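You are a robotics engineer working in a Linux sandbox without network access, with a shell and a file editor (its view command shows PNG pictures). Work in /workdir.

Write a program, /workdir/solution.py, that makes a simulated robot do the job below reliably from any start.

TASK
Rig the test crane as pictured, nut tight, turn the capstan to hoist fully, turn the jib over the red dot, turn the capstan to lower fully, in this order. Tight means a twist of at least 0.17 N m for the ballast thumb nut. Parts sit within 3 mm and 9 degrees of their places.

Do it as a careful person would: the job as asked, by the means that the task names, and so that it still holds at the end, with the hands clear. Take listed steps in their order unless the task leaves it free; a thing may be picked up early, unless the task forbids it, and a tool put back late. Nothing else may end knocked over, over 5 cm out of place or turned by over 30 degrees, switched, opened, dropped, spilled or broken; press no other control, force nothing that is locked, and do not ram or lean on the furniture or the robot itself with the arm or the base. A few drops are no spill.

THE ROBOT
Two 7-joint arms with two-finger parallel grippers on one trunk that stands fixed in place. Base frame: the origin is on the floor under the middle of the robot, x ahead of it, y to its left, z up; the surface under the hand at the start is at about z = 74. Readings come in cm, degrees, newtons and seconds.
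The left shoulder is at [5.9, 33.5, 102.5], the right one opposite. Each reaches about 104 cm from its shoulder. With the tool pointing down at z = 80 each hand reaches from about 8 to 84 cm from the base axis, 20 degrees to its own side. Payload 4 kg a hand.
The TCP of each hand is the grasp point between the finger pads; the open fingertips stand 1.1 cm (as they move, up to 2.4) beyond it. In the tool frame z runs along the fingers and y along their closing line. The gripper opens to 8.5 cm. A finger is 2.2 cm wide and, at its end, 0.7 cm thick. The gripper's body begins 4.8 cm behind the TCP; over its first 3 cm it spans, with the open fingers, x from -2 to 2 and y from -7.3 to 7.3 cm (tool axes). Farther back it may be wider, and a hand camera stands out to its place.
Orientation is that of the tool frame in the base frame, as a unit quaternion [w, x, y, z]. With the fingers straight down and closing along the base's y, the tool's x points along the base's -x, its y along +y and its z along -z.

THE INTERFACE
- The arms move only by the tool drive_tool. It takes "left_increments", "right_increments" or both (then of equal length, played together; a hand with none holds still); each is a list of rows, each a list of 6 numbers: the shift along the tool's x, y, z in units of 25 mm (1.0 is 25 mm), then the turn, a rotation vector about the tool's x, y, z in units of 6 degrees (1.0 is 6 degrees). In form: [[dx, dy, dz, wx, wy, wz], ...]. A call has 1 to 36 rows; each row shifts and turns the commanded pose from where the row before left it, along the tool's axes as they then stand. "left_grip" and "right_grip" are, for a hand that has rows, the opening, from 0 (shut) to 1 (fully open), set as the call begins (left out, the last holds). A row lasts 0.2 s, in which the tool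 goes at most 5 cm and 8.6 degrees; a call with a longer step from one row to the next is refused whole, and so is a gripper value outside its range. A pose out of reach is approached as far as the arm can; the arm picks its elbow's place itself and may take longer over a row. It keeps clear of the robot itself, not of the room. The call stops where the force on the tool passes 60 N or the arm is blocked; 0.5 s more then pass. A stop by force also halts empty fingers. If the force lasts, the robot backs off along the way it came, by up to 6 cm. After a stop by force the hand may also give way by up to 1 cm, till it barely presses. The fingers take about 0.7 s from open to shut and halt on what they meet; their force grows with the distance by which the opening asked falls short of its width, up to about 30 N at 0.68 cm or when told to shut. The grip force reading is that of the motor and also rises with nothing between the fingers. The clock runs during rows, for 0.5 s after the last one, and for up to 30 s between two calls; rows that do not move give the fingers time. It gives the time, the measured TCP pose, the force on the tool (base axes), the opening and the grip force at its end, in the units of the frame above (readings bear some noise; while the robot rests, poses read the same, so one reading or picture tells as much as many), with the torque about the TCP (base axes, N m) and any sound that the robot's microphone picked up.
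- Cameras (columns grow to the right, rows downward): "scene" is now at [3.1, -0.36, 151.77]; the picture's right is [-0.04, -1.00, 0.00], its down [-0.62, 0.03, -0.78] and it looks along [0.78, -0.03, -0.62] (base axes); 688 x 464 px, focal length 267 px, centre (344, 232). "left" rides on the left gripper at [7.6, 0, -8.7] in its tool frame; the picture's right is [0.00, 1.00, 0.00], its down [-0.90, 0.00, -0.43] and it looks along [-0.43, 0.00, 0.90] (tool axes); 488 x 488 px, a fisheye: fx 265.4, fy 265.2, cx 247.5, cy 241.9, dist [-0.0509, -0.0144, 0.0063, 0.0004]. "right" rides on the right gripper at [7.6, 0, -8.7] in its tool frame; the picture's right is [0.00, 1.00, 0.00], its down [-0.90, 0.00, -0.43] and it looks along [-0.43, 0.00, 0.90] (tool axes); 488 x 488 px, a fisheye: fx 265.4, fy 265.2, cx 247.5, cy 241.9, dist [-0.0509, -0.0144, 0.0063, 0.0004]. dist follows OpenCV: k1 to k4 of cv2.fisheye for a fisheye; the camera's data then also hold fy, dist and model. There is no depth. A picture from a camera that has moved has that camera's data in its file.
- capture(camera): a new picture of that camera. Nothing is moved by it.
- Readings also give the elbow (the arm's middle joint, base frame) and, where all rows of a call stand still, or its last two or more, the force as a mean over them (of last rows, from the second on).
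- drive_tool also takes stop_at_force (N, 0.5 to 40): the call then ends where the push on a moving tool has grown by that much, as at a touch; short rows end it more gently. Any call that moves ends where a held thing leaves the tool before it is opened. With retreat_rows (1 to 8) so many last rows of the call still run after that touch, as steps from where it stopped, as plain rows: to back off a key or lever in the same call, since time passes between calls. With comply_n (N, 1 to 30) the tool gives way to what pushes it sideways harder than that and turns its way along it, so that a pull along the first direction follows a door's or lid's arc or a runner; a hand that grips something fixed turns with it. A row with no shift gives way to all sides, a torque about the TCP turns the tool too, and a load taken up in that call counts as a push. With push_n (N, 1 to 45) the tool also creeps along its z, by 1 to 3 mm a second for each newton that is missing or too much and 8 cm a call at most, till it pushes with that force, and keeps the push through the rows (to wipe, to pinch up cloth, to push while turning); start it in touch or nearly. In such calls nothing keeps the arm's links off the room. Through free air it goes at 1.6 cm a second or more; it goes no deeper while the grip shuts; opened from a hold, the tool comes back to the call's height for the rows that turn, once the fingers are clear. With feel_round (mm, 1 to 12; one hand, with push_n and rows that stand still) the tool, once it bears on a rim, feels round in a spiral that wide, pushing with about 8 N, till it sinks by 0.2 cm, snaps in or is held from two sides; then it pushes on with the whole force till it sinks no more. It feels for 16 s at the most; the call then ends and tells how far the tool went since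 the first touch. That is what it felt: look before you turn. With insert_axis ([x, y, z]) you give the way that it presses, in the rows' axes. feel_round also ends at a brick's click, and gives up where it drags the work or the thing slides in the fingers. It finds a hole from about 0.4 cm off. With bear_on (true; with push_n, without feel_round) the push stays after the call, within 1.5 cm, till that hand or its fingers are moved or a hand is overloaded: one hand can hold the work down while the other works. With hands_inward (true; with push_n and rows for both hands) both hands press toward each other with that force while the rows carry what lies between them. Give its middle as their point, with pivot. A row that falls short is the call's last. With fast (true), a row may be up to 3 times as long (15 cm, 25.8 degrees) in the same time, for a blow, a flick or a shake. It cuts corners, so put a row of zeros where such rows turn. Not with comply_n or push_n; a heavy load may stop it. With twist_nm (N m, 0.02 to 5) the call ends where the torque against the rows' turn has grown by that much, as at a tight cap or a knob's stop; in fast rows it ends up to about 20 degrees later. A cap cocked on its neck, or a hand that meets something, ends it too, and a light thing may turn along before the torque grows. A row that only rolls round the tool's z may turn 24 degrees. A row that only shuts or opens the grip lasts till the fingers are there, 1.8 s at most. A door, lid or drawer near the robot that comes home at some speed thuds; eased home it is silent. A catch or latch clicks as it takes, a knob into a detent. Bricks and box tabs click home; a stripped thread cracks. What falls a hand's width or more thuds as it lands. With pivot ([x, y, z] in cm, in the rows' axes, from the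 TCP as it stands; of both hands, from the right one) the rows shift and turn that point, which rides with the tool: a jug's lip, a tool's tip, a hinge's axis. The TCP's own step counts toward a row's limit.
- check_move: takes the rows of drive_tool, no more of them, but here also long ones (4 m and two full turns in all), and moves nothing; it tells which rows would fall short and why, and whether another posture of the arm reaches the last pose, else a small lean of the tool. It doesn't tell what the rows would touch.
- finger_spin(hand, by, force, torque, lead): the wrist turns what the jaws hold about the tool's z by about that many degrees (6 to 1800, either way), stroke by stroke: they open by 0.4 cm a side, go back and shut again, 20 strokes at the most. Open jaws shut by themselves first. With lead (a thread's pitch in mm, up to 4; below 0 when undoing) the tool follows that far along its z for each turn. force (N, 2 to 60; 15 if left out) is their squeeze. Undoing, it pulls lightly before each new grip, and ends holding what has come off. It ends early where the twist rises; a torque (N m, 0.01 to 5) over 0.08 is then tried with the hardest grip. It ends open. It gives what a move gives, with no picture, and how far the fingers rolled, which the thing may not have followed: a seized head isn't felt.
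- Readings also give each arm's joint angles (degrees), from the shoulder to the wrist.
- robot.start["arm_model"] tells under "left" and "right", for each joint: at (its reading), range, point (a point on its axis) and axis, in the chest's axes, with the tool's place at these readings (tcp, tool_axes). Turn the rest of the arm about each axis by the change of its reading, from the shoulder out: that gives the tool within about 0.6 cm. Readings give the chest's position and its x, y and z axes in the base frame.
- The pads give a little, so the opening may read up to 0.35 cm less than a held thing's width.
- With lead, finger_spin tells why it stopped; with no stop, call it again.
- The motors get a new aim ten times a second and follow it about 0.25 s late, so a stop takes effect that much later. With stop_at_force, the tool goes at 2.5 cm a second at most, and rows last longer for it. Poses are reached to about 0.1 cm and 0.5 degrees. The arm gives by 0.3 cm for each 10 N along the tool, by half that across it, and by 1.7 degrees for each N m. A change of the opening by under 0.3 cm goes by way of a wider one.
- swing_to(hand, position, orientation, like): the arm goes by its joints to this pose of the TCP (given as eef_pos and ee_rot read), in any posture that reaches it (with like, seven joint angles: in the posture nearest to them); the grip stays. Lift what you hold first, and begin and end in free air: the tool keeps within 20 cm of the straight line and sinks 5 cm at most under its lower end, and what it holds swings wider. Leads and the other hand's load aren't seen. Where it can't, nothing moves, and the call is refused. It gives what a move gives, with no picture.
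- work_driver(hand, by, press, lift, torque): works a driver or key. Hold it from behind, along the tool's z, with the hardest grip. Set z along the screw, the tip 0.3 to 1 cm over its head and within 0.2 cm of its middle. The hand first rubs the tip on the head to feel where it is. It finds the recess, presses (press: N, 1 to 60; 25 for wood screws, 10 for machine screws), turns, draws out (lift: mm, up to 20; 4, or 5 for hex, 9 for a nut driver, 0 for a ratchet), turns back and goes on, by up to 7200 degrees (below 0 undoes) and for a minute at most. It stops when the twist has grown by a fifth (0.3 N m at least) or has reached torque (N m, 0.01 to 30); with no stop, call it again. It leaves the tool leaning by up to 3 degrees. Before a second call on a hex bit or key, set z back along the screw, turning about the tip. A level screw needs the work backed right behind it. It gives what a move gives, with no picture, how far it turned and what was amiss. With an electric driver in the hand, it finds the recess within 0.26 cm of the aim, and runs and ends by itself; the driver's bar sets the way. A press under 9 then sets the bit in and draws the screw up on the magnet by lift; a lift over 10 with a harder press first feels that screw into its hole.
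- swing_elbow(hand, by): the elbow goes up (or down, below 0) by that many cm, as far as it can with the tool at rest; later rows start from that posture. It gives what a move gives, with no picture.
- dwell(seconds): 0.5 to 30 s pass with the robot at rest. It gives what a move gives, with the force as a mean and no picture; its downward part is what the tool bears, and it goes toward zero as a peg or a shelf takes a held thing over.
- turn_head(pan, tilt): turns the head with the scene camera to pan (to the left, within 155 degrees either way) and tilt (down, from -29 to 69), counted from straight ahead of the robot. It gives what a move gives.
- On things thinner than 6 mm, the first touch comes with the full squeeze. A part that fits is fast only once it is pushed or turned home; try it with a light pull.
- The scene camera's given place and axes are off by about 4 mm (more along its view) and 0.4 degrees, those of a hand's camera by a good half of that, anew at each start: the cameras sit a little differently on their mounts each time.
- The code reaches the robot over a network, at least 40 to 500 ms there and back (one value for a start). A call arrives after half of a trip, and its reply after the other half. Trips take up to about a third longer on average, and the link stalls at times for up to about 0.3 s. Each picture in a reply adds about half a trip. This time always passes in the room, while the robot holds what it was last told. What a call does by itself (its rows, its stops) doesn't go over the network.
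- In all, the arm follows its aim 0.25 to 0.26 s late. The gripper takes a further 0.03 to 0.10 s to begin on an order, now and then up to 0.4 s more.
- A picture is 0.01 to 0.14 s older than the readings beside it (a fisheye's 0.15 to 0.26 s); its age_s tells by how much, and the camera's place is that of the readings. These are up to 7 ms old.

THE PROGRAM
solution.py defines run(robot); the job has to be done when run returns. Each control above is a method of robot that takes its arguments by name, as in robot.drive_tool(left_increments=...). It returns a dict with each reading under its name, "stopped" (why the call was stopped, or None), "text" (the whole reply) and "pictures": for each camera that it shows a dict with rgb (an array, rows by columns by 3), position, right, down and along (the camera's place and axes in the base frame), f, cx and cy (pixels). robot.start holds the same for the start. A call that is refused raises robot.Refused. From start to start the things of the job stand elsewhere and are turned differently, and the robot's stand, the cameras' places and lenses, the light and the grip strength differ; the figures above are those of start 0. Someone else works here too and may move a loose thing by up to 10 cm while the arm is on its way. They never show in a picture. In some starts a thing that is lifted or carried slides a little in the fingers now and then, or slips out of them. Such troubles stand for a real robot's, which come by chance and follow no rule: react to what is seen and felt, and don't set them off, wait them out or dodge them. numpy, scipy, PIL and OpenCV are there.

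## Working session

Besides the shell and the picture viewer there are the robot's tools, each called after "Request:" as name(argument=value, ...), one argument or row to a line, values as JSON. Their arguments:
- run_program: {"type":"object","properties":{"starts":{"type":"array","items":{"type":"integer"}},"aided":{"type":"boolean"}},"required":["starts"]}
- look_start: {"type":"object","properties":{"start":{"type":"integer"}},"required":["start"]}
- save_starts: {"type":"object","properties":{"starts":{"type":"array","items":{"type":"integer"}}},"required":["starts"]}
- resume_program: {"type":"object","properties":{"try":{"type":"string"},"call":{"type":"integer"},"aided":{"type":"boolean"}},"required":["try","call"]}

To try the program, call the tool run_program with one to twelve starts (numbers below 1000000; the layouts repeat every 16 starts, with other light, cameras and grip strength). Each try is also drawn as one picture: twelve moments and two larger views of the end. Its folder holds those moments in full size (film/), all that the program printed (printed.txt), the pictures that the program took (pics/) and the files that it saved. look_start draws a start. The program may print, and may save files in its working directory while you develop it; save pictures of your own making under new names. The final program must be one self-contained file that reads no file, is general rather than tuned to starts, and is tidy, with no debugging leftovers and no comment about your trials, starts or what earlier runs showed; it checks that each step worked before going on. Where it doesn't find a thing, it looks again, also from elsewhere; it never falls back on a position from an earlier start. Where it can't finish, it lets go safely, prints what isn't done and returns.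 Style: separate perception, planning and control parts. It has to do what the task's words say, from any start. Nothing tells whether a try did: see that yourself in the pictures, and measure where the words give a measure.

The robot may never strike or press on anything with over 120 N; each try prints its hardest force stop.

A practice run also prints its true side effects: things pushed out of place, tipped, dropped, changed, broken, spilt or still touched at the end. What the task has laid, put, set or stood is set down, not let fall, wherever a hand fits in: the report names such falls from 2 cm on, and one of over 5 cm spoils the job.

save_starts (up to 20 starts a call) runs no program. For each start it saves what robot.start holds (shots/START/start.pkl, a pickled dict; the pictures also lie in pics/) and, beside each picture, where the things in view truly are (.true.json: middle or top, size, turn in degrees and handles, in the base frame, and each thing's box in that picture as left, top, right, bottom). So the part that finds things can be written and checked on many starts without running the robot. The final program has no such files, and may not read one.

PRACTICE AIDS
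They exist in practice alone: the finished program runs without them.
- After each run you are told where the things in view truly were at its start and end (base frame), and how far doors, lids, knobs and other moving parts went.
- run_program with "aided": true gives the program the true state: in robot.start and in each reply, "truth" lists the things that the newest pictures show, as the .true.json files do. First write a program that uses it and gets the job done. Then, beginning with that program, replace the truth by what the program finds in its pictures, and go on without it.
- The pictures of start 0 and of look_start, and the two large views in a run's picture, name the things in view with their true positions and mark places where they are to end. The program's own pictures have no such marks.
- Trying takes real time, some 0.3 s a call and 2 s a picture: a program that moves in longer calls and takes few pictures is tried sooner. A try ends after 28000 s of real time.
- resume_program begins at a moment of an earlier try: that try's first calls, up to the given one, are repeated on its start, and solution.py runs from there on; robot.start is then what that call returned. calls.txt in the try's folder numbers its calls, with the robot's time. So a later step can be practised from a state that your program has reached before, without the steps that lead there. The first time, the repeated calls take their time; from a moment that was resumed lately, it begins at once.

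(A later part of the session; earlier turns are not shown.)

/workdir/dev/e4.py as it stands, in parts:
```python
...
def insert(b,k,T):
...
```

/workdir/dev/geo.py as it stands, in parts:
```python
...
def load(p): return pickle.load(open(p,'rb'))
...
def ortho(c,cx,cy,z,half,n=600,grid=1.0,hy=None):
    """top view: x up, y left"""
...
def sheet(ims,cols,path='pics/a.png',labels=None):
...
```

```bash
cd /workdir; cat src/c_vision.py
```

```text
# =============================================================================
# Perception: pictures, and the fitting of shapes to them.
# =============================================================================


def ramp(value, zero, one):
    return np.clip((value - zero) / (one - zero), 0, 1)


def colour_evidence(rgb):
    """For each colour of the shapes, how much each pixel speaks for it (above 0) or against it."""
    image = cv2.GaussianBlur(rgb.astype(np.float32), (0, 0), 0.6) + 2
    red, green, blue = image.transpose(2, 0, 1)
    light = image.mean(2)
    hue, warmth = (green - blue) / np.maximum(red - blue, 1), (red - blue) / red
    pallor = image.min(2) / image.max(2)
    around = cv2.medianBlur(light.clip(0, 255).astype(np.uint8), 41) + np.float32(2)
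    filled = cv2.morphologyEx(light, cv2.MORPH_CLOSE, cv2.getStructuringElement(cv2.MORPH_ELLIPSE, (17, 17)))
    contrast = cv2.GaussianBlur(np.abs(light - cv2.GaussianBlur(light, (0, 0), 1.5)), (0, 0), 1.5) / light
    yellow = ramp(hue + warmth, 1.13, 1.27) * ramp(warmth, 0.12, 0.2) * ramp(hue, 0.4, 0.5) * ramp(hue, 1.25, 1.1)
    greenness = ramp((green - np.maximum(red, blue)) / (green + 6), 0.03, 0.13)
    blueness = (blue - red) / (blue + 10)
    cast = np.median(blueness[(pallor > 0.6) & (light > 20) & (light < 240)])
    paper = cv2.dilate(ramp(pallor, 0.6, 0.7) * ramp(light, 110, 150), np.ones((3, 3)))
    return {
        "yellow": 2 * yellow - 1,
        "brass": 2 * np.maximum(yellow, 0.7 * ramp(light, 215, 240)) - 1,
        "red": 2 * ramp(hue, 0.35, 0.2) * ramp((red - green) / (red + 10), 0.25, 0.4) - 1,
        "green": 2 * greenness - 1,
        "not green": 1.5 - 2.5 * greenness,
        "blue": 2 * ramp(blueness - cast, 0.22, 0.33) - 1,
        "white": ramp(pallor, 0.55, 0.7) * ramp(light / around, 0.9, 1.3) * 1.5 - 0.5 - greenness,
        "black": 2 * ramp(light / around, 0.88, 0.6) * ramp(pallor, 0.3, 0.5) - 1,
        "speck": 3 * ramp(light / filled, 0.8, 0.55) * ramp(pallor, 0.35, 0.55) - 1,
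        "dim": ramp(light / around, 1.0, 0.8) - 0.5 - greenness - yellow,
        "striped": 3.5 * ramp(contrast, 0.01, 0.06) - 0.3,
        "print": 1.5 * paper * cv2.dilate(ramp(contrast, 0.03, 0.08), np.ones((15, 15))) - 0.5,
    }


def edge_evidence(image):
    """The edge through each pixel, as a vector at twice the angle of its normal and at most 1 long."""
    soft = cv2.GaussianBlur(image, (0, 0), 0.7)
    dx, dy = cv2.Sobel(soft, -1, 1, 0, scale=1 / 8), cv2.Sobel(soft, -1, 0, 1, scale=1 / 8)
    energy = (dx * dx + dy * dy).sum(2)
    return np.stack([(dx * dx - dy * dy).sum(2), 2 * (dx * dy).sum(2)]) / (energy + 0.03 ** 2)


def lookup(image, pixels, blend=cv2.INTER_LINEAR):
    pixels = np.asarray(pixels, np.float32)
    return cv2.remap(image, pixels[..., 0], pixels[..., 1], blend, borderMode=cv2.BORDER_REPLICATE)


@dataclass
class Mount:
    """Where a camera sits on what carries it."""
    frame: np.ndarray


class View:
    """A picture and the pose of the camera's carrier; width is the opening of the fingers in it."""

    def __init__(self, picture, carrier, mount, width=None):
        self.carrier, self.mount = carrier, mount
        self.focal = np.array([picture["f"], picture.get("fy", picture["f"])])
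        self.centre = np.array([picture["cx"], picture["cy"]])
        self.fisheye = picture["dist"] if picture.get("model") == "fisheye" else None
        self.image = picture["rgb"].astype(np.float32) / 255
        self.colours, self.edges = colour_evidence(picture["rgb"]), edge_evidence(self.image)
        self.fingers = [] if width is None else [Thing(gripper(round(width, 1)), carrier)]

    @property
    def frame(self):
        return self.carrier @ self.mount.frame

    @property
    def eye(self):
        return self.frame[:3, 3]

    def project(self, points):
        frame = self.frame
        x, y, z = np.moveaxis((points - frame[:3, 3]) @ frame[:3, :3], -1, 0)
        if self.fisheye is None:
            scale = 1 / np.maximum(z, 1e-3)
        else:
            radial = np.sqrt(x * x + y * y) + 1e-9
            angle = np.minimum(np.arctan2(radial, z), 1.3)
            scale = angle * np.polyval([*self.fisheye[::-1], 1], angle * angle) / radial
        return self.centre + self.focal * np.stack([x * scale, y * scale], -1)

    def linearise(self, points):
        """The points' pixels, and how these move for each cm along the base's axes."""
        pixels = self.project(points + 0.01 * np.eye(4, 3)[:, None])
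        return pixels[3], 100 * (pixels[:3] - pixels[3]).transpose(1, 0, 2)

    def sees(self, points, things=()):
        """Which of the points lie in the picture, hidden neither by the fingers nor by the things."""
        pixels = self.project(points)
        seen = ((pixels > 4) & (pixels < np.array(self.image.shape[1::-1]) - 5)).all(-1)
        if self.fisheye is not None:
            seen &= np.linalg.norm(pixels - self.centre, axis=-1) < 0.95 * self.focal[0]
        offsets = points - self.eye
        offsets = offsets - 0.08 * unit(offsets)
        for thing in [*self.fingers, *things]:
            if seen.any():
                seen[seen] = thing.blocks(self.eye, offsets[seen]) > 1
        return seen

    def eyes(self, poses):
        return np.einsum("kji,kj->ki", poses[:, :3, :3], self.eye - poses[:, :3, 3])

    def outline(self, shape, poses, others):
        """The edge points that show of a shape in each of the poses: which pose, the point, its pixel,
        how that moves, the edge's normal in the picture and whether it is a rim."""
        which, edge, rim = shape.outline(self.eyes(poses))
        points, tangents = np.einsum("nij,nkj->kni", poses[which, :3, :3], shape.edges[edge, :2])
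        points = points + poses[which, :3, 3]
        seen = self.sees(points, others)
        pixels, moves = self.linearise(points[seen])
        along = unit(np.einsum("ni,nij->nj", tangents[seen], moves))
        return which[seen], points[seen], pixels, moves, along[:, ::-1] * (-1, 1), rim[seen]

    def find_edges(self, pixels, normals, reach):
        """How far along its normal the best edge lies from each pixel, and how strong it is."""
        offsets = np.arange(-reach - 1, reach + 1.01, 0.5)
        lines = pixels[:, None] + offsets[:, None] * normals[:, None]
        beside = normals[:, None, ::-1] * (-1, 1)
        profiles = np.mean([lookup(self.image, lines + k * beside, cv2.INTER_CUBIC) for k in (-1, 0, 1)], 0)
        slope = 2 * np.linalg.norm(ndimage.gaussian_filter1d(profiles, 1.0, 1, order=1, mode="nearest"), axis=-1)
        before, here, after = slope[:, :-2], slope[:, 1:-1], slope[:, 2:]
        merit = ((here >= before) & (here > after)) * here * np.exp(-(offsets[1:-1] / reach) ** 2)
        best = np.arange(len(pixels)), merit.argmax(1)
        fraction = (before - after)[best] / np.minimum((before - 2 * here + after)[best], -1e-9) / 2
        return offsets[1:-1][best[1]] + fraction.clip(-1, 1) / 2, here[best] * (merit[best] > 0)


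def gather(image, pixels, moves, offsets):
    """The image's values at each pixel (rows) once its point is shifted by each offset (columns)."""
    columns, rows = (np.float32(pixels[:, axis, None]) + np.float32(moves[:, :, axis]) @ np.float32(offsets.T)
                     for axis in (0, 1))
    pieces = [cv2.remap(image, columns[i:i + 30000], rows[i:i + 30000], cv2.INTER_LINEAR)
              for i in range(0, len(rows), 30000)]
    return np.concatenate(pieces) if pieces else rows


def rate(shape, poses, view, others, offsets):
    """The evidence for a shape in each of the poses (rows), shifted by each of the offsets (columns).
    Also, for the first of them, what was found and what was sought of its colour, rim and area."""
    def total(which, weights, values):
        return np.float32((which == np.arange(len(poses))[:, None]) * weights) @ values

    which, patch, areas = shape.faces(view.eyes(poses))
    points = np.einsum("nij,nj->ni", poses[which, :3, :3], shape.patches[patch, 0]) + poses[which, :3, 3]
    seen = view.sees(points, others)
    scores, tally = np.zeros((len(poses), len(offsets))), np.zeros((3, 2))
    tally[2] = areas[seen].sum(), areas.sum()
    for colour in set(shape.colours[patch[seen]]) - {""}:
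        mine = seen & (shape.colours[patch] == colour)
        found = total(which[mine], areas[mine], gather(view.colours[colour], *view.linearise(points[mine]), offsets))
        scores += found
        if colour == shape.colour:
            tally[0] = (found[0, 0] + areas[mine].sum()) / 2, areas[mine].sum()
    which, _, pixels, moves, normals, rim = view.outline(shape, poses, others)
    doubled = normals[:, 0] ** 2 - normals[:, 1] ** 2, 2 * normals.prod(1)
    edges = sum(gather(image, pixels, moves, offsets) * np.float32(part[:, None])
                for image, part in zip(view.edges, doubled))
    tally[1] = edges[rim, 0].sum(), rim.sum()
    weight = 0.3 * shape.radius * shape.spacing
    return scores + total(which, weight, edges - np.float32(0.1 + 0.3 * rim[:, None])), tally


@dataclass
class Match:
    """How well pictures bear out a thing: a score, and the shares found of its colour, rim and area."""
    thing: Thing
    score: float
    colour: float
    rim: float
    shown: float


def judge(thing, views, others):
    scores, tallies = zip(*(rate(thing.shape, thing.pose[None], view, others, np.zeros((1, 3))) for view in views))
    found, sought = np.sum(tallies, 0).T
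    return Match(thing, float(np.sum(scores)), *(found / (sought + 1e-6)))


def slack(shift, height, tilt, yaw):
    """How far a pose may be off, as standard deviations along and about the base's axes."""
    return np.array([shift, shift, height, tilt, tilt, yaw], float)


def adjust(things, slacks, views, others, reaches, mount=None, axes=np.eye(3)):
    """Shift and turn the things, and the mount if one is given, till their outlines lie on the edges
    in the views. reaches says how far off edges are looked for in each round (pixels)."""
    count = len(things) + (mount is not None)
    spread = np.concatenate([*slacks, *([slack(0.3, 0.3, 0.5, 0.5)] if mount else [])])
    gone, six_axes = np.zeros(6 * count), np.kron(np.eye(2), axes)
    for reach in reaches:
        slopes, gaps, weights = [np.zeros((0, 6 * count))], [np.zeros(0)], [np.zeros(0)]
        for view, (index, thing) in itertools.product(views, enumerate(things)):
            rest = [*others, *things[:index], *things[index + 1:]]
            _, points, pixels, moves, normals, rim = view.outline(thing.shape, thing.pose[None], rest)
            if not len(points):
                continue
            gap, strength = view.find_edges(pixels, normals, reach)
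            pull = np.einsum("nij,nj->ni", moves, normals)
            slope = np.zeros((len(points), count, 6))
            slope[:, index] = np.c_[pull, np.radians(np.cross(points - thing.middle, pull))] @ six_axes
            if mount is not None:
                slope[:, -1] = -np.c_[pull, np.radians(np.cross(points - view.eye, pull))] \
                    @ np.kron(np.eye(2), view.carrier[:3, :3])
            slopes.append(slope.reshape(len(points), -1))
            gaps.append(gap)
            weights.append(ramp(strength, 0.006, 0.04) * np.where(rim, 1.0, 0.4))
        slope, gap, weight = map(np.concatenate, (slopes, gaps, weights))
        change = np.zeros(6 * count)
        for _ in range(8):
            trust = weight / (1 + ((gap - slope @ change) / (reach / 5)) ** 2)
            change = np.linalg.solve(slope.T @ (slope * trust[:, None]) + np.diag(spread ** -2),
                                     slope.T @ (trust * gap) - gone / spread ** 2)
        gone += change
        things = [thing.moved(six_axes @ part) for thing, part in zip(things, change.reshape(-1, 6))]
        if mount is not None:
            mount.frame = nudged(mount.frame, change[-6:])
    return things


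def grid(span, spacing):
    """Level offsets that cover a square."""
    ticks = np.arange(-round(span / spacing), round(span / spacing) + 1) * spacing
    return np.stack(np.meshgrid(ticks, ticks, 0.0, indexing="ij"), -1).reshape(-1, 3)


def slide(shape, poses, view, others, span):
    """Each of the poses shifted level, within a span, to where the view bears it out best; and the scores."""
    poses = np.array(poses)
    for spacing in (max(span / 5, shape.spacing), shape.spacing / 2):
        offsets = grid(span, spacing)
        scores, _ = rate(shape, poses, view, others, offsets)
        poses[:, :3, 3] += offsets[scores.argmax(1)]
        span = 0.6 * spacing
    return poses, scores.max(1)


def blobs(view, colour, centre, span, height, known, apart=False):
    """Middles and areas of the patches of a colour, as they fall on a level at that height, without what
    the known things account for. With apart, patches that touch a known thing are left out whole."""
    points = grid(span + 5, 0.2) + (centre[0], centre[1], height)
    square = (round(np.sqrt(len(points))),) * 2
    marked = lookup(view.colours[colour], view.project(points).reshape(*square, 2)).ravel() > 0
    free = marked.copy()
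    free[free] = view.sees(points[free])
    for thing in known:
        free[free] = np.isinf(thing.blocks(view.eye, points[free] - view.eye))
    if apart:
        labels = ndimage.label(marked.reshape(square))[0].ravel()
        free &= ~np.isin(labels, labels[marked & ~free])
    image = ndimage.binary_opening(free.reshape(square), np.ones((2, 2)))
    labels = (ndimage.label(ndimage.binary_dilation(image, np.ones((3, 3))))[0] * image).ravel()
    counts = np.bincount(labels)
    sums = np.stack([np.bincount(labels, column) for column in points.T], -1)
    found = [(sums[i] / counts[i], counts[i] * 0.04) for i in np.argsort(-counts) if i and counts[i]]
    return [(spot, area) for spot, area in found if np.abs(spot[:2] - centre[:2]).max() < span]
```

```bash
cd /workdir; cat src/d_world.py; cat dev/lib.py
```

```text
# =============================================================================
# Perception: what stands where on the table.
# =============================================================================


def laid(shape, rotation, eye, toward, ground):
    """The shape so turned, lying on the ground with its middle on the sight line from the eye."""
    lift = -((shape.corners - shape.middle) @ rotation[2]).min()
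    middle = eye + (toward - eye) * (ground + lift - eye[2]) / (toward[2] - eye[2])
    return pose(middle - rotation @ shape.middle, rotation)


def resting_turns(shape, spacing=15):
    for up in shape.rests:
        if abs(up[2]) > 0.999:
            period = shape.period
        else:
            period = 180 if shape in (SLAB, KNOB) else 360
        yield [turn(Z * yaw) @ turn_onto(up, Z) for yaw in range(0, max(period, 1), spacing)]


def guesses(shapes, view, spot, ground, others, count, eye):
    """The few resting poses of the shapes near a spot that fit the view best."""
    found = []
    for shape in shapes:
        for turns in resting_turns(shape):
            poses = [laid(shape, rotation, eye, spot, ground) for rotation in turns]
            poses, scores = slide(shape, poses, view, others, min(8, 0.85 * shape.radius))
            peaks = (scores >= np.roll(scores, 1)) & (scores >= np.roll(scores, -1))
            found += [(Thing(shape, poses[i]), scores[i]) for i in np.flatnonzero(peaks)]
    return [thing for thing, _ in sorted(found, key=lambda pair: -pair[1])[:count]]


class World:
    """The things found so far. fitted holds the parts on the crane, with poses in its frame."""

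    def __init__(self):
        self.crane = self.site = self.dot = self.board = self.leaflet = None
        self.fitted, self.loose = [], []

    def on_crane(self, thing):
        return Thing(thing.shape, self.crane.pose @ thing.pose)

    def rig(self):
        return [self.crane, *map(self.on_crane, self.fitted)] if self.crane else []

    def fixtures(self):
        return self.rig() + [thing for thing in (self.site, self.board, self.leaflet) if thing]

    def obstacles(self):
        return self.fixtures() + self.loose + [Thing(ROPE, self.crane.pose)]

    def clutter(self, colour):
        """What could be taken for a part of that colour; not the plain surfaces that one may lie on."""
        upper = Thing(CRANE if colour == "green" else WORKS, self.crane.pose)
        known = [upper, Thing(ROPE, self.crane.pose), Thing(TRACKS, self.site.pose), self.leaflet,
                 self.dot and Thing(DOT_SURROUND, self.dot.pose)]
        return [*filter(None, known), *self.rig()[1:]]

    def ground(self, points):
        """Height of the surface under each point."""
        points = np.atleast_2d(points)
        heights = np.full(len(points), TABLE)
        for thing in filter(None, (self.board, self.site, self.crane)):
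            slab = thing.shape.solids[0]
            local = apply(inverse(thing.pose), points)
            over = ((local[:, :2] > slab.low[:2]) & (local[:, :2] < slab.high[:2])).all(1)
            if thing is self.crane:
                over &= local[:, 2] > -1
            heights[over] = thing.pose[2, 3] + slab.high[2]
        return heights

    def ground_seen(self, eye, spot):
        """Height of the surface on which a small thing lies that shows toward the spot."""
        line = eye + np.outer((TABLE + 1 + np.arange(8, -0.1, -0.2) - eye[2]) / (spot[2] - eye[2]), spot - eye)
        heights = self.ground(line)
        return heights[np.argmax(line[:, 2] <= heights + 1.1)]

    def lies_level(self, part):
        """Whether the part's foot is on one surface, not across an edge."""
        corners = part.corners
        foot = corners[corners[:, 2] < corners[:, 2].min() + 0.3]
        return np.ptp(self.ground(np.r_[foot, [part.middle]])) < 0.1


def refind(thing, views, others, span, swing):
    """A large level thing, looked for within a span of its pose and within a swing of its heading."""
    turned = [thing.moved(np.r_[0, 0, 0, 0, 0, yaw]).pose for yaw in np.arange(-swing, swing + 0.1, 2.0)]
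    poses, scores = slide(thing.shape, turned, views[0], others, span)
    best, = adjust([Thing(thing.shape, poses[scores.argmax()])], [slack(1, 0.01, 0.01, 3)], views, others, (5, 3, 2))
    return judge(best, views, others)


def find_fixture(shape, view, height, others):
    """A large thing whose origin is at that height, anywhere on the table; None if it doesn't show."""
    matches = []
    coloured = shape.patches[shape.colours == shape.colour, 0].mean(0)
    for spot, area in blobs(view, shape.colour, (65, 0), 55, height + coloured[2], others)[:3]:
        if area > 40:
            for guess in guesses([shape], view, spot, height + shape.bounds.low[2], others, 2, spot + 100 * Z):
                matches.append(refind(guess, [view], others, 3, 8))
    return max((match for match in matches if match.rim > 0.3), key=lambda match: match.score, default=None)


def fit_part(guess, views, world, others):
    """The guess made exact. It is kept level unless it lies across an edge or clearly leans."""
    ground = world.ground(guess.middle)[0]
    guess = Thing(guess.shape, shifted(guess.pose, Z * (ground - guess.corners[:, 2].min())))
    level, = adjust([guess], [slack(0.6, 0.1, 0.3, 10)], views, others, (5, 3, 2))
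    free, = adjust([level], [slack(0.6, 0.5, 12, 10)], views, others, (4, 4, 3, 2))
    level, free = judge(level, views, others), judge(free, views, others)
    margin = 0.1 if world.lies_level(level.thing) else 0.0
    return free if free.score > level.score + margin * abs(level.score) else level


def merit(match):
    """A match's score; where the pictures leave a doubt, a part is taken to stand the right way up."""
    return match.score + 0.05 * abs(match.score) * (match.thing.tilt < 30)


def is_convincing(match):
    return match.colour > 0.6 and match.rim > (0.5 if match.thing.shape is STACK else 0.6) and match.shown > 0.75


def recognise(shapes, views, spot, world, others):
    """The part that best explains what the first view shows toward a spot."""
    ground = world.ground_seen(views[0].eye, spot)
    tried = guesses(shapes, views[0], spot, ground, others, 6, views[0].eye)
    return max((fit_part(guess, views, world, others) for guess in tried), key=merit)


# The colours that give parts away: the parts that have them, and the patch's least and greatest area.
GIVEAWAYS = {"yellow": ((SLAB, NUT), 0.8, 70), "green": ((HOOD, CAB), 1.5, 70),
             "red": ((KNOB,), 2, 25), "speck": ((STACK,), 0.15, 7)}


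def scan(views, centre, span, world, wanted=PARTS):
    """The parts that lie within a span of the centre, as far as the first view shows them."""
    found = []
    for colour, (shapes, least, most) in GIVEAWAYS.items():
        if not set(shapes) & set(wanted):
            continue
        tried = []
        while True:
            others = world.fixtures() + [match.thing for match in found]
            known = world.clutter(colour) + [match.thing for match in found]
            patches = blobs(views[0], colour, centre, span, TABLE + 1.5, known, apart=colour == "speck")
            patches = [(spot, area) for spot, area in patches
                       if least < area < most and all(np.linalg.norm(spot - old) > 1 for old in tried)]
            if not patches:
                break
            spot, area = patches[0]
            tried.append(spot)
            match = recognise(shapes, views, spot, world, others)
            match.area = area
            ALL.append(match)
            if is_convincing(match):
                found.append(match)
    return found
ALL=[]
import sys,time,glob,json,pickle
sys.path.insert(0,'/workdir/dev')
for _f in sorted(glob.glob('/workdir/src/[a-g]_*.py')): exec(compile(open(_f).read(),_f,'exec'))
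import geo
def cam_frame(c): return pose(c['position'],geo.axes(c).T)
def mkview(d,mount=None):
    if d.get('model')!='fisheye': return View(d,cam_frame(d),Mount(np.eye(4)))
    return View(d,cam_frame(d)@inverse(NOMINAL_MOUNT),mount or Mount(NOMINAL_MOUNT),d.get('width',8.5))
def T_(t): return t['things'] if isinstance(t,dict) else t
NAMES={SLAB:'ballast slab',NUT:'ballast thumb nut',HOOD:'engine hood',STACK:'exhaust stack',CAB:'crane cab',KNOB:'capstan knob'}
def draw(view,things,crop=None,N=488,others=()):
    im=(view.image*255).astype(np.uint8);k=1;c=np.zeros(2)
    if crop is not None:
        uv=view.project(crop.corners);c=(uv.min(0)+uv.max(0))/2;h=(uv.max(0)-uv.min(0)).max()/2*1.2+8;k=N/2/h
        A=np.array([[k,0,N/2-k*c[0]],[0,k,N/2-k*c[1]]]);im=cv2.warpAffine(im,A,(N,N),flags=cv2.INTER_CUBIC);c=A[:,2]
    im=np.ascontiguousarray(im)
    for t in things:
        p=view.outline(t.shape,t.pose[None],[o for o in others if o is not t])[1]
        for a in view.project(p): cv2.circle(im,tuple(int(x) for x in np.round((a*k+c)*8)),5 if crop is None else 8,(255,0,255),-1,cv2.LINE_AA,3)
    return im
```

```bash
cd /workdir; cat dev/e6lib.py; echo ------; cat dev/e7.py; echo -----; cat dev/t_cal.py; cat dev/geo.py
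```

```text
def things(b): return b.truth['things'] if isinstance(b.truth,dict) else b.truth
def thing(b,name,near,quiet=False):
    c=[x for x in things(b) if x['name']==name]
    if not c: return None
    x=min(c,key=lambda x:np.linalg.norm(np.array(x['centre'][:len(near)])-near))
    if not quiet: print('   truth',{k:v for k,v in x.items() if k in('name','centre','yaw','tilt','now')})
    return x
# name, grip width, closing offset from yaw, clearance, half height, target (u,v,z), tool yaw at the crane, lead-in
JOBS=[('ballast slab',3.0,.2,.6,(-8.98,0,0),-180,4.4),('ballast slab',3.0,.2,.6,(-8.98,0,1.2),-180,3.2),('ballast slab',3.0,.25,.6,(-8.98,0,2.4),-180,2.0),
('ballast thumb nut',2.4,.45,.75,(-8.98,0,3.6),-90,.8),('engine hood',4.95,.7,1.6,(2.0,3.8,0),-180,.75),('exhaust stack',1.28,1.0,1.9,(3.25,3.8,2.45),-180,.75),
('crane cab',3.6,1.5,2.0,(2.7,-3.7,0),0,.75),('capstan knob',3.0,.3,.9,(-3.4,0,3.28),-90,.85)]
ROUND=('ballast thumb nut','exhaust stack','capstan knob')
def grab(A,name,xy,w,cl,hh,pref,tag):
    b=A.b
    for n in range(3):
        A.go(tool((*xy,90),pref),width=w+2.2,hold=1); A.snap(tag+'_over')
        t=thing(b,name,np.array(xy)); xy=t['centre'][:2]; z0=t['foot_top_z'][0]
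        per=180 if name=='ballast slab' or A.h=='left' else 360
        yaw=pref if name in ROUND else pref+wrap(t['yaw']-90-pref,180)
        G=tool((*xy,z0+cl+tip(w)),yaw)
        A.go(up(G,4),hold=1); A.settle(G); A.go(G,step=2); A.grip(0); g=A.now()
        A.go(up(G,6),step=2)
        if b.last[A.h+'_gripper_width']>w-.5: return inverse(g)@pose((*xy,z0),turn(Z*t['yaw']))
    raise RuntimeError('no grab')
def fetch(b,k,xy,CR):
    L,R=b.arms['left'],b.arms['right']
    name,w,cl,hh,tg,ty,lead=JOBS[k]
    STAGE=apply(CR,(-12,-19,0));STAGE[2]=74
    t=thing(b,name,np.array(xy),True)
    if np.hypot(xy[0]-5.9,xy[1]+33.5)>69 or name in('engine hood','crane cab'):
        H=grab(L,name,xy,w,cl,hh,90,'L%d'%k)
        S=pose(STAGE,turn(Z*-90))@inverse(H)
        if name in ROUND or name=='ballast slab':
            if name in ROUND or abs(L.split(S)[6]-180)>90: S=tool(S[:3,3],180 if name=='ballast slab' else 90)
        print('S yaw',L.split(S)[6])
        L.go(up(S,8),up(S,1.5)); L.go(up(S,-.6),step=.4,stop_at_force=3); L.grip(w+1.8)
        L.go(up(L.aim,10),tool((40,36,96),L.split(L.aim)[6])); xy=STAGE[:2]
    H=grab(R,name,xy,w,cl,hh,ty if name!='crane cab' else -20,'R%d'%k)
    R.go(up(R.now(),9))
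    P=CR@pose(tg)
    T=tool(P[:3,3]-Z*0+Z*H[2,3],ty)
    R.go(up(T,lead+6),up(T,lead+.4),hold=1); R.settle(T); R.snap('R%d_hover'%k); t=thing(b,name,T[:3,3])
    off=np.array(t['centre'][:2])-R.now()[:2,3]
    if name=='crane cab': off[1]+=.06
    dy=0 if name in ROUND else wrap(-90-t['yaw'],180)
    T=tool(T[:3,3]-np.r_[off,0],R.split(R.now())[6]+dy)
    R.settle(T); R.snap('R%d_hover2'%k); thing(b,name,T[:3,3])
    return T
def lower(b,k,T,feel=True):
    R=b.arms['right'];name=JOBS[k][0]
    for i,(dx,dy) in enumerate([(0,0),(0,0),(.08,0),(0,.08),(-.08,0),(0,-.08),(.12,.12),(-.12,.12),(-.12,-.12),(.12,-.12)]):
        if i: R.go(up(R.now(),.2),tag='hop'); R.settle(shifted(T,(dx,dy,0)),n=2)
        goal=R.now();goal[2,3]=T[2,3]-.4
        R.go(goal,step=.3,stop_at_force=4,tag='down'); R.show('vs target',T)
        if R.now()[2,3]-T[2,3]<.3 or not feel: break
def release(b,k,away=True):
    R=b.arms['right'];name,w,cl,hh,tg,ty,lead=JOBS[k]
    R.grip(w+1.2); R.go(up(R.aim,lead+3),hold=1); R.snap('R%d_done'%k); thing(b,name,R.aim[:3,3])
    if away: R.go(up(R.aim,4),tool((44,-26,98),-150))
CRS={4:pose((57.5,-22.5,80.68),turn(Z*-90))}
XY={4:[(43.9,4.7),(64.5,.4),(65.2,9.1),(50.2,25.3),(56.9,2.8),(49.1,18.5),(69.5,19.2),(56.9,12.2)]}

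import os,json
def layout():
    n=int(os.getcwd().split('start')[-1].split('_')[0].split('/')[0])%16
    T={}
    for c in ['scene','left','right']:
        for t in json.load(open(f'/workdir/shots/{n}/pics/000_{c}.true.json'))['things']: T[(t['name'],tuple(t['centre']))]=t
    T=list(T.values());P=[t for t in T if t['name']=='jib'][0]['pivot'];xy=[]
    for nm in dict.fromkeys(j[0] for j in JOBS): xy+=sorted(tuple(t['centre'][:2]) for t in T if t['name']==nm)
    return pose((P[0],P[1],80.68),turn(Z*-90)),xy
------
def run(robot):
    b=Bot(robot);L,R=b.arms['left'],b.arms['right'];CR,xy=layout()
    n=int(os.getcwd().split('start')[-1].split('/')[0])//16
    L.go(tool((40,36,104),90)); R.go(up(R.now(),6),tool((42,-20,104),-150))
    for k in range(3):
        T=fetch(b,k,xy[k],CR);lower(b,k,T);release(b,k)
    T=fetch(b,3,xy[3],CR);lower(b,3,T,False)
    def tr(name,tag): R.snap(tag);return thing(b,name,R.now()[:3,3])
    print('=====NUT');nut=JOBS[3][0];tr(nut,'n0')
    R.push(3);tr(nut,'n1')
    if n%2==0:
        for i in range(3):
            R.drive([[0,0,0,0,0,2.5]]*4,push_n=3,twist_nm=.15);R.show('roll');tr(nut,'roll%d'%i)
        R.grip(3.3);R.go(tool(R.now()[:3,3],-90),rstep=8)
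    for i in range(12):
        b.last=robot.finger_spin(hand='right',by=360 if i else 120,lead=[1.5,1.0,2.0,1.25][n],torque=[.2,.22,.25,.3][n]);R.show('spin');t=tr(nut,'s%d'%i)
        if i and ('twist' in b.last['text'] or 'torque of' in b.last['text'] or 'hold nothing' in b.last['text']): break
    R.aim=R.now();release(b,3)
    for k in range(4,8):
        print('=====',JOBS[k][0])
        T=fetch(b,k,xy[k],CR);goal=R.now();goal[2,3]=T[2,3]-.4
        R.go(goal,step=.3,stop_at_force=4,tag='down');R.show('vs target',T);tr(JOBS[k][0],'t%d'%k)
        for f in (5,10,15,20,28):
            R.push(f,rows=4);R.show('vs target',T);tr(JOBS[k][0],'t%d_%d'%(k,f))
            if 'click' in b.last['text']: break
        if k<7: release(b,k)
    print('=====CAPSTAN');R.grip(4);c=R.now()[:3,3];R.go(tool(c,10));R.settle(tool(apply(CR,(-3.4,0,0)),10));R.grip(0);tr('capstan','cap0')
    for i in range(6):
        R.drive([[0,0,0,0,0,2]]*5,twist_nm=.25);R.show('turn');tr('capstan','cap%d'%(i+1));thing(b,'hook block',c);thing(b,'jib',c)
        if b.last['stopped']: break
    R.grip(4.2);R.go(up(R.now(),6));R.go(tool(R.now()[:3,3],-180));tr('capstan','cap_rel')
    print('=====SLEW');G=tool(apply(CR,(-8.98,0,1.9+tip(3))),-180);R.go(up(G,8),width=4.6);R.settle(G);R.go(G,step=2);R.grip(0)
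    for a in range(10,131,10):
        piv=pose(CR[:3,3]);Ts=[piv@pose(rotation=turn(Z*x))@inverse(piv)@G for x in (a-5,a)]
        R.go(*Ts,tag='slew%d'%a);
        if a%30==10: tr('jib','slew%d'%a)
    R.grip(4.6);R.go(up(R.now(),8));tr('jib','slew_rel')
    K=tool(apply(piv@pose(rotation=turn(Z*130))@inverse(piv)@CR,(-3.4,0,3.6+tip(3))),-320)
    R.go(up(K,7),width=4.4);R.settle(K);R.go(K,step=2);R.grip(0)
    for i in range(6):
        R.drive([[0,0,0,0,0,-2]]*5,twist_nm=.25);R.show('turn');tr('capstan','low%d'%(i+1));thing(b,'hook block',c);thing(b,'jib',c)
        if b.last['stopped']: break
    R.grip(4.4);R.go(up(R.now(),8));R.go(tool((42,-30,98),-100));tr('jib','end')
    s=robot.capture(camera='scene');d=dict(s['pictures']['scene']);d['truth']=s['truth'];pickle.dump(d,open('scene.pkl','wb'))
    print('x'*3000)
-----
exec(open('/workdir/dev/lib.py').read())
ims=[];store={}
for run in sorted(glob.glob('runs/007_*')):
    try: d=geo.load(run+'/scene.pkl')
    except: continue
    v=mkview(d);t0=time.time();T=T_(d['truth']);w=World()
    c=find_fixture(CRANE,v,TABLE+DECK_HEIGHT,[]).thing
    b=find_fixture(BOARD,v,TABLE,[c]).thing
    l=find_fixture(LEAFLET,v,TABLE,[c,b,Thing(SITE,c.pose)]).thing
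    mr,ml=Mount(NOMINAL_MOUNT),Mount(NOMINAL_MOUNT)
    R=[mkview(geo.load(f'{run}/c{i}.pkl'),mr) for i in (2,0,1,3)]
    m=refind(c,R[:1],[],2,2);c=m.thing
    c,=adjust([c],[slack(.6,.15,.1,1)],R,[],(8,6,4,3,2,2),mr);m=judge(c,R,[])
    print(run,'crane',c.pose[:3,3].round(2),round(heading(c.pose[:3,0]),2),np.round([m.colour,m.rim],2),[x for x in T if x['name']=='jib'][0]['pivot'],difference(mr.frame,NOMINAL_MOUNT).round(2))
    s,=adjust([Thing(SITE,c.pose)],[slack(.5,.3,.1,1)],R,[c],(5,3,2));print('   site',difference(s.pose,c.pose).round(2),round(judge(s,R,[c]).rim,2))
    Lv=[mkview(geo.load(f'{run}/s{i}.pkl'),ml) for i in (2,0,1,3,4,5)]
    b=refind(b,Lv[:1],[c],2,2).thing;l0=l;l=refind(l,[Lv[3]],[c],3,4).thing
    b,c2=adjust([b,c],[slack(.6,.1,.1,1),slack(.15,.15,.1,.2)],Lv,[],(8,6,4,3,2,2),ml)
    l,=adjust([l],[slack(1,.05,.05,2)],Lv,[c],(6,4,3))
    print('   board',b.pose[:3,3].round(2),round(heading(b.pose[:3,0]),2),round(judge(b,Lv,[c]).rim,2),difference(c2.pose,c.pose).round(2),difference(ml.frame,NOMINAL_MOUNT).round(2),'leaf',difference(l.pose,l0.pose).round(1),round(judge(l,Lv,[c]).rim,2))
    store[run]=(c.pose,s.pose,b.pose,l.pose,mr.frame,ml.frame)
    if len(ims)<12: ims+=[draw(x,[c,s,b,l],others=[c,s,b,l]) for x in (R[3],Lv[0],Lv[3])]
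pickle.dump(store,open('dev/store.pkl','wb'))
geo.sheet(ims,4)
import numpy as np, cv2, pickle
from PIL import Image
def load(p): return pickle.load(open(p,'rb'))
def axes(c):
    M=np.array([c['right'],c['down'],c['along']],float)
    u,_,v=np.linalg.svd(M); return u@v
def project(c,P):
    P=np.asarray(P,float); q=(P-c['position'])@axes(c).T
    if c.get('model')=='fisheye':
        r=np.hypot(q[...,0],q[...,1])+1e-12; th=np.arctan2(r,q[...,2]); k=c['dist']; t2=th*th
        d=th*(1+t2*(k[0]+t2*(k[1]+t2*(k[2]+t2*k[3]))))/r
        return np.stack([c['f']*d*q[...,0]+c['cx'],c['fy']*d*q[...,1]+c['cy']],-1)
    return np.stack([c['f']*q[...,0]/q[...,2]+c['cx'],c['f']*q[...,1]/q[...,2]+c['cy']],-1)
def ray(c,uv):
    uv=np.asarray(uv,float); x=(uv[...,0]-c['cx'])/c['f']; y=(uv[...,1]-c['cy'])/c.get('fy',c['f'])
    if c.get('model')=='fisheye':
        d=np.hypot(x,y)+1e-12; th=d.copy(); k=c['dist']
        for _ in range(12):
            t2=th*th; th=d/(1+t2*(k[0]+t2*(k[1]+t2*(k[2]+t2*k[3]))))
        q=np.stack([np.sin(th)*x/d,np.sin(th)*y/d,np.cos(th)],-1)
    else:
        q=np.stack([x,y,np.ones_like(x)],-1); q/=np.linalg.norm(q,axis=-1,keepdims=True)
    return q@axes(c)
def onz(c,uv,z):
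    d=ray(c,uv); return c['position']+d*((z-c['position'][2])/d[...,2])[...,None]
def tri(cs,uvs):
    A=np.zeros((3,3));b=np.zeros(3)
    for c,uv in zip(cs,uvs):
        d=ray(c,uv);M=np.eye(3)-np.outer(d,d);A+=M;b+=M@c['position']
    P=np.linalg.solve(A,b)
    return P,[float(np.linalg.norm(project(c,P)-uv)) for c,uv in zip(cs,uvs)]
def sample(c,P,interp=cv2.INTER_CUBIC):
    uv=project(c,P).astype(np.float32)
    return cv2.remap(c['rgb'],uv[...,0],uv[...,1],interp)
def ortho(c,cx,cy,z,half,n=600,grid=1.0,hy=None):
    """top view: x up, y left"""
    hy=hy or half; m=int(n*hy/half)
    xs=cx+half-(np.arange(n)+.5)*2*half/n; ys=cy+hy-(np.arange(m)+.5)*2*hy/m
    X,Y=np.meshgrid(xs,ys,indexing='ij')
    im=sample(c,np.stack([X,Y,np.full_like(X,z)],-1)).copy()
    if grid:
        for x in np.arange(np.ceil((cx-half)/grid)*grid,cx+half,grid):
            r=int((cx+half-x)*n/2/half); cv2.line(im,(0,r),(12,r),(255,0,255),1); cv2.putText(im,'%g'%round(x,2),(13,r+4),0,.4,(255,0,255),1)
            for y in np.arange(np.ceil((cy-hy)/grid)*grid,cy+hy,grid):
                cc=int((cy+hy-y)*n/2/half); cv2.circle(im,(cc,r),1,(255,0,255),-1)
        for y in np.arange(np.ceil((cy-hy)/grid)*grid,cy+hy,grid):
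            cc=int((cy+hy-y)*n/2/half); cv2.line(im,(cc,0),(cc,12),(255,0,255),1); cv2.putText(im,'%g'%round(y,2),(cc-10,24),0,.4,(255,0,255),1)
    return im
def look(c,T,half,n=500,up=(0,0,1)):
    """pinhole view toward T, half = half width in cm at T"""
    T=np.array(T,float); a=T-c['position']; a/=np.linalg.norm(a)
    r=np.cross(a,up); r/=np.linalg.norm(r); d=np.cross(a,r)
    s=(np.arange(n)+.5)/n*2*half-half
    P=T+s[None,:,None]*r+s[:,None,None]*d
    return sample(c,P)
def sheet(ims,cols,path='pics/a.png',labels=None):
    h=max(i.shape[0] for i in ims);w=max(i.shape[1] for i in ims);rows=-(-len(ims)//cols)
    W=np.zeros((rows*h,cols*w,3),np.uint8)
    for k,i in enumerate(ims):
        i=np.ascontiguousarray(i).copy()
        if labels: cv2.putText(i,str(labels[k]),(4,i.shape[0]-6),0,.5,(255,0,255),1)
        W[k//cols*h:k//cols*h+i.shape[0],k%cols*w:k%cols*w+i.shape[1]]=i
    Image.fromarray(W).save(path)
```

View /workdir/start0/pics/000_scene.png

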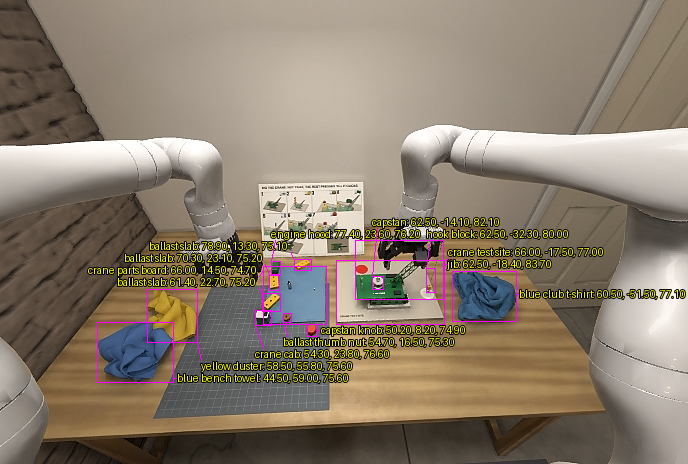

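```bash
cd /workdir; cat dev/arm0.py; cat tab.py; python tab.py 2>/dev/null | head -60
```

```text
import pickle, time
DOWN=np.diag([-1.,1,-1])
SH={'left':np.array([5.9,33.5,102.5]),'right':np.array([5.9,-33.5,102.5])}
def tool(p,yaw,tilt=(0,0,0)): return pose(p,turn(tilt)@turn(Z*yaw)@DOWN)
def tip(w): return min(2.39,1.07+np.sqrt(5.715**2-(w/2-.49)**2)-4.304)
class Bot:
    def __init__(s,robot):
        s.r=robot; s.last=robot.start; s.arms={h:Arm(s,h) for h in SH}; s.truth=robot.start.get('truth')
class Arm:
    def __init__(s,b,h):
        s.b=b;s.h=h;s.aim=s.now()
    def now(s):
        q=s.b.last[s.h+'_ee_rot'];return pose(s.b.last[s.h+'_eef_pos'],Rotation.from_quat(list(q[1:])+[q[0]]).as_matrix())
    def split(s,T):
        sw=turn_onto(-Z,T[:3,2]);yaw=heading(-(sw.T@T[:3,0]));az=heading(T[:3,3]-SH[s.h])
        mid=az+(168 if s.h=='left' else -168)
        return np.r_[T[:3,3],rotvec_of(sw),mid+wrap(yaw-mid)]
    def rows(s,Ts,step=4.5,rstep=8.0):
        out=[];cur=s.aim
        for T in Ts:
            a,b=s.split(cur),s.split(T)
            if not out:
                j=s.b.last[s.h+'_joint angles'][6];az=heading(cur[:3,3]-SH[s.h]);est=az+(j-170 if s.h=='right' else 170-j);a[6]=est+wrap(a[6]-est)
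            n=max(1,int(np.ceil(max(np.linalg.norm((b-a)[:3])/step,(np.linalg.norm((b-a)[3:]))/rstep))))
            for i in range(1,n+1):
                c=a+(b-a)*i/n;N=tool(c[:3],c[6],c[3:6]);d=inverse(cur)@N
                out.append([float(v) for v in np.r_[d[:3,3]/2.5,rotvec_of(d)/6]]);cur=N
        return out
    def show(s,tag,T=None):
        L=s.b.last;h=s.h;N=s.now()
        extra=[l for l in L['text'].split('\n') if not l.startswith(('left_','right_','chest','head pan','clock','left joints','right joints','truth'))]
        print('%.1f'%L['clock'],h[0],tag,N[:3,3].round(2).tolist(),'err',difference(N,T if T is not None else s.aim).round(2).tolist(),'F',L[h+'_contact_force'],'M',L[h+'_wrist_torque'],'w',L[h+'_gripper_width'],'j7',L[h+'_joint angles'][6],'|'.join(extra).replace('the force on the tool changed by as much as was asked; the commanded pose now lies on the row\'s line, as far along as the tool got','TOUCH')[:500])
    def drive(s,rows,width=None,**k):
        for i in range(0,len(rows),36):
            a={s.h+'_increments':rows[i:i+36]}
            if width is not None: a[s.h+'_grip']=float(np.clip(width/8.5,0,1))
            s.b.last=s.b.r.drive_tool(**a,**k)
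            if s.b.last['stopped']: break
        return s.b.last
    def go(s,*Ts,width=None,step=4.5,rstep=8,hold=0,tag='go',**k):
        s.aim=s.now()
        s.drive(s.rows(Ts,step,rstep)+[[0]*6]*hold,width,**k)
        s.aim=Ts[-1]; s.show(tag)
        if s.b.last['stopped'] or np.linalg.norm(s.now()[:3,3]-s.aim[:3,3])>.8: s.aim=s.now()
        return s.b.last['stopped']
    def settle(s,T,tol=.05,n=3):
        for i in range(n):
            e=difference(T,s.now())
            if np.linalg.norm(e[:2])<tol and np.linalg.norm(e[3:])<.6: break
            s.go(nudged(s.now(),e*np.array([1,1,0,1,1,1])*.6),tag='settle')
        s.show('settled',T)
    def grip(s,width):
        s.drive([[0]*6],width); s.show('grip')
    def push(s,n,rows=3,**k):
        s.drive([[0]*6]*rows,push_n=n,**k); s.show('push %s %s'%(n,k)); s.aim=s.now()
    def snap(s,name):
        r=s.b.r.capture(camera=s.h);d=dict(r['pictures'][s.h]);d['tool']=s.now();d['width']=s.b.last[s.h+'_gripper_width'];d['truth']=r.get('truth');s.b.truth=r.get('truth')
        pickle.dump(d,open(name+'.pkl','wb'));return d
def up(T,d): return shifted(T,Z*d)

def both(b,TL,TR):
    L,R=b.arms['left'],b.arms['right'];L.aim=L.now();R.aim=R.now()
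    a,c=L.rows(TL),R.rows(TR);n=max(len(a),len(c));a+=[[0]*6]*(n-len(a));c+=[[0]*6]*(n-len(c))
    b.last=b.r.drive_tool(left_increments=a,right_increments=c)
import json,pickle
for s in range(16):
    T={}
    for c in ['scene','left','right']:
        for t in json.load(open(f'shots/{s}/pics/000_{c}.true.json'))['things']:
            T[(t['name'],tuple(t['centre']))]=t
    st=pickle.load(open(f'shots/{s}/start.pkl','rb'))
    print('---',s,st['left_eef_pos'],st['right_eef_pos'],st['chest position'],st['head pan, tilt'])
    for k,t in sorted(T.items()):
        print('   ',t['name'],t['centre'],t.get('size',''),t.get('yaw',''),t.get('tilt',''),t.get('foot_top_z',''),t.get('pivot',''),t.get('shut_open',''),t.get('now',''))
--- 0 [48.3, 24.9, 101.65] [51.22, -18.11, 102.04] [0.02, -0.01, 102.48] [-2.3, 38.4]
    ballast slab [61.4, 22.7, 75.2] [3.0, 5.8, 1.2] -125.0 0 [74.6, 75.8]   
    ballast slab [70.3, 23.1, 75.2] [3.0, 5.8, 1.2] -77.0 0 [74.6, 75.8]   
    ballast slab [78.9, 13.3, 75.1] [3.0, 5.8, 1.2] 43.0 10 [74.0, 76.3]   
    ballast thumb nut [54.7, 16.5, 75.3] [2.4, 2.4, 1.5] -48.0 0 [74.6, 76.1]   
    blue bench towel [44.5, 59.0, 75.6]       
    blue club t-shirt [60.5, -51.5, 77.1]       
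    capstan [62.5, -14.1, 82.1]     [62.5, -14.1, 80.7] [0.0, 300.0] -0.0
    capstan knob [50.2, 8.2, 74.9] [3.0, 3.0, 1.8] -119.0 0 [74.0, 75.8]   
    crane cab [54.3, 23.8, 76.6] [3.9, 2.7, 4.0] -95.0 0 [74.6, 78.5]   
    crane parts board [66.0, 14.5, 74.7] [21.0, 25.0, 1.4] -90.0 0 [74.0, 75.4]   
    crane test site [66.0, -17.5, 77.0] [35.0, 27.0, 6.0] -90.0 0 [74.0, 80.0]   
    engine hood [77.4, 23.6, 76.2] [5.0, 2.6, 3.2] -2.0 0 [74.6, 77.8]   
    exhaust stack [67.6, 17.0, 76.5] [1.3, 1.3, 3.8] -147.0 0 [74.6, 78.4]   
    hook block [62.5, -32.3, 80.0]      [-0.1, 8.2] -0.0
    jib [62.5, -18.4, 83.7]     [62.5, -17.5, 80.7] [0.0, 170.0] 0.0
    yellow duster [58.5, 55.8, 75.6]       
--- 1 [48.7, 24.11, 104.99] [43.53, -14.8, 107.61] [-0.01, -0.01, 102.48] [-1.0, 50.5]
    ballast slab [53.6, 33.7, 74.6] [3.0, 5.8, 1.2] 50.0 0 [74.0, 75.2]   
    ballast slab [66.7, 17.5, 75.2] [3.0, 5.8, 1.2] -35.0 0 [74.6, 75.8]   
    ballast slab [78.1, 29.1, 75.2] [3.0, 5.8, 1.2] 156.0 0 [74.6, 75.8]   
    ballast thumb nut [71.1, 39.3, 74.7] [2.4, 2.4, 1.5] 19.0 0 [74.0, 75.5]   
    capstan [62.5, -9.1, 82.1]     [62.5, -9.1, 80.7] [0.0, 300.0] -0.0
    capstan knob [74.7, 13.1, 75.5] [3.0, 3.0, 1.8] -82.0 0 [74.6, 76.4]   
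    crane cab [70.7, 29.3, 76.6] [3.9, 2.7, 4.0] -98.0 0 [74.6, 78.5]   
    crane parts board [66.0, 19.5, 74.7] [21.0, 25.0, 1.4] -90.0 0 [74.0, 75.4]   
    crane test site [66.0, -12.5, 77.0] [35.0, 27.0, 6.0] -90.0 0 [74.0, 80.0]   
    engine hood [43.4, 8.8, 75.6] [5.0, 2.6, 3.2] 63.0 0 [74.0, 77.2]   
    exhaust stack [59.9, 8.2, 75.9] [1.3, 1.3, 3.8] -127.0 0 [74.0, 77.8]   
    hoist rope [62.5, -27.3, 93.6]     [62.5, -27.3, 99.7] [-60.0, 60.0] -0.0
    hook block [62.5, -27.3, 80.0]      [-0.1, 8.2] -0.0
    jib [62.5, -13.4, 83.7]     [62.5, -12.5, 80.7] [0.0, 170.0] 0.0
--- 2 [38.81, 67.08, 101.24] [43.29, -15.46, 106.19] [-0.0, -0.02, 102.46] [1.3, 40.0]
    ballast slab [52.4, 21.4, 75.0] [3.0, 5.8, 1.2] -155.0 10 [74.0, 76.0]   
    ballast slab [59.7, 8.3, 75.1] [3.0, 5.8, 1.2] -76.0 13 [74.0, 76.1]   
    ballast slab [76.9, 40.3, 74.6] [3.0, 5.8, 1.2] -178.0 0 [74.0, 75.2]   
    ballast thumb nut [54.8, 38.6, 74.7] [2.4, 2.4, 1.5] -135.0 0 [74.0, 75.5]   
    blue bench towel [44.5, 64.0, 75.6]       
    capstan [62.5, -9.1, 82.1]     [62.5, -9.1, 80.7] [0.0, 300.0] -0.0
    capstan knob [48.5, 30.9, 74.9] [3.0, 3.0, 1.8] 165.0 0 [74.0, 75.8]   
    crane cab [77.5, 16.5, 76.6] [3.9, 2.7, 4.0] -9.0 0 [74.6, 78.5]   
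    crane test site [66.0, -12.5, 77.0] [35.0, 27.0, 6.0] -90.0 0 [74.0, 80.0]   
    engine hood [75.1, 25.4, 76.2] [5.0, 2.6, 3.2] 142.0 0 [74.6, 77.8]   
    exhaust stack [81.8, 27.2, 75.9] [1.3, 1.3, 3.8] 10.0 0 [74.0, 77.8]   
    hoist rope [62.5, -27.3, 93.6]     [62.5, -27.3, 99.7] [-60.0, 60.0] -0.0
    hook block [62.5, -27.3, 80.0]      [-0.1, 8.2] -0.0
    jib [62.5, -13.4, 83.7]     [62.5, -12.5, 80.7] [0.0, 170.0] 0.0
    yellow duster [58.5, 60.8, 75.6]       
--- 3 [44.17, 12.77, 107.52] [48.31, -24.88, 107.76] [0.01, -0.01, 102.5] [-3.7, 49.3]
    ballast slab [44.8, 22.4, 74.6] [3.0, 5.8, 1.2] -167.0 0 [74.0, 75.2]   
    ballast slab [66.5, 11.5, 75.2] [3.0, 5.8, 1.2] 180.0 0 [74.6, 75.8]   
    ballast slab [75.9, 13.5, 75.2] [3.0, 5.8, 1.2] 136.0 0 [74.6, 75.8]   
    ballast thumb nut [59.5, 5.1, 75.3] [2.4, 2.4, 1.5] -103.0 0 [74.6, 76.1]   
    blue club t-shirt [60.5, -51.5, 77.1]       
    capstan [62.5, -14.1, 82.1]     [62.5, -14.1, 80.7] [0.0, 300.0] -0.0
    capstan knob [65.6, 18.4, 75.5] [3.0, 3.0, 1.8] 14.0 0 [74.6, 76.4]   
    crane cab [69.8, 34.2, 76.0] [3.9, 2.7, 4.0] -3.0 0 [74.0, 77.9]   
    crane parts board [66.0, 14.5, 74.7] [21.0, 25.0, 1.4] -90.0 0 [74.0, 75.4]   
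    crane test site [66.0, -17.5, 77.0] [35.0, 27.0, 6.0] -90.0 0 [74.0, 80.0]   
    engine hood [47.7, 4.9, 75.6] [5.0, 2.6, 3.2] -166.0 0 [74.0, 77.2]   
```

```bash
cd /workdir; export OMP_NUM_THREADS=1 OPENBLAS_NUM_THREADS=1; cat > dev/tmp.py <<'E'
import sys;sys.path.insert(0,'dev')
import geo,pickle,numpy as np
ims=[]
for n in range(16):
    s=pickle.load(open(f'shots/{n}/start.pkl','rb'))
    c=s['pictures']['scene']
    c={k:(np.array(v) if k in('position',) else v) for k,v in c.items()}
    ims.append(geo.ortho(c,60,5,74.5,38,n=260,grid=0,hy=62))
geo.sheet(ims,4,labels=list(range(16)))
E
python dev/tmp.py
```

```text
(no output)
```

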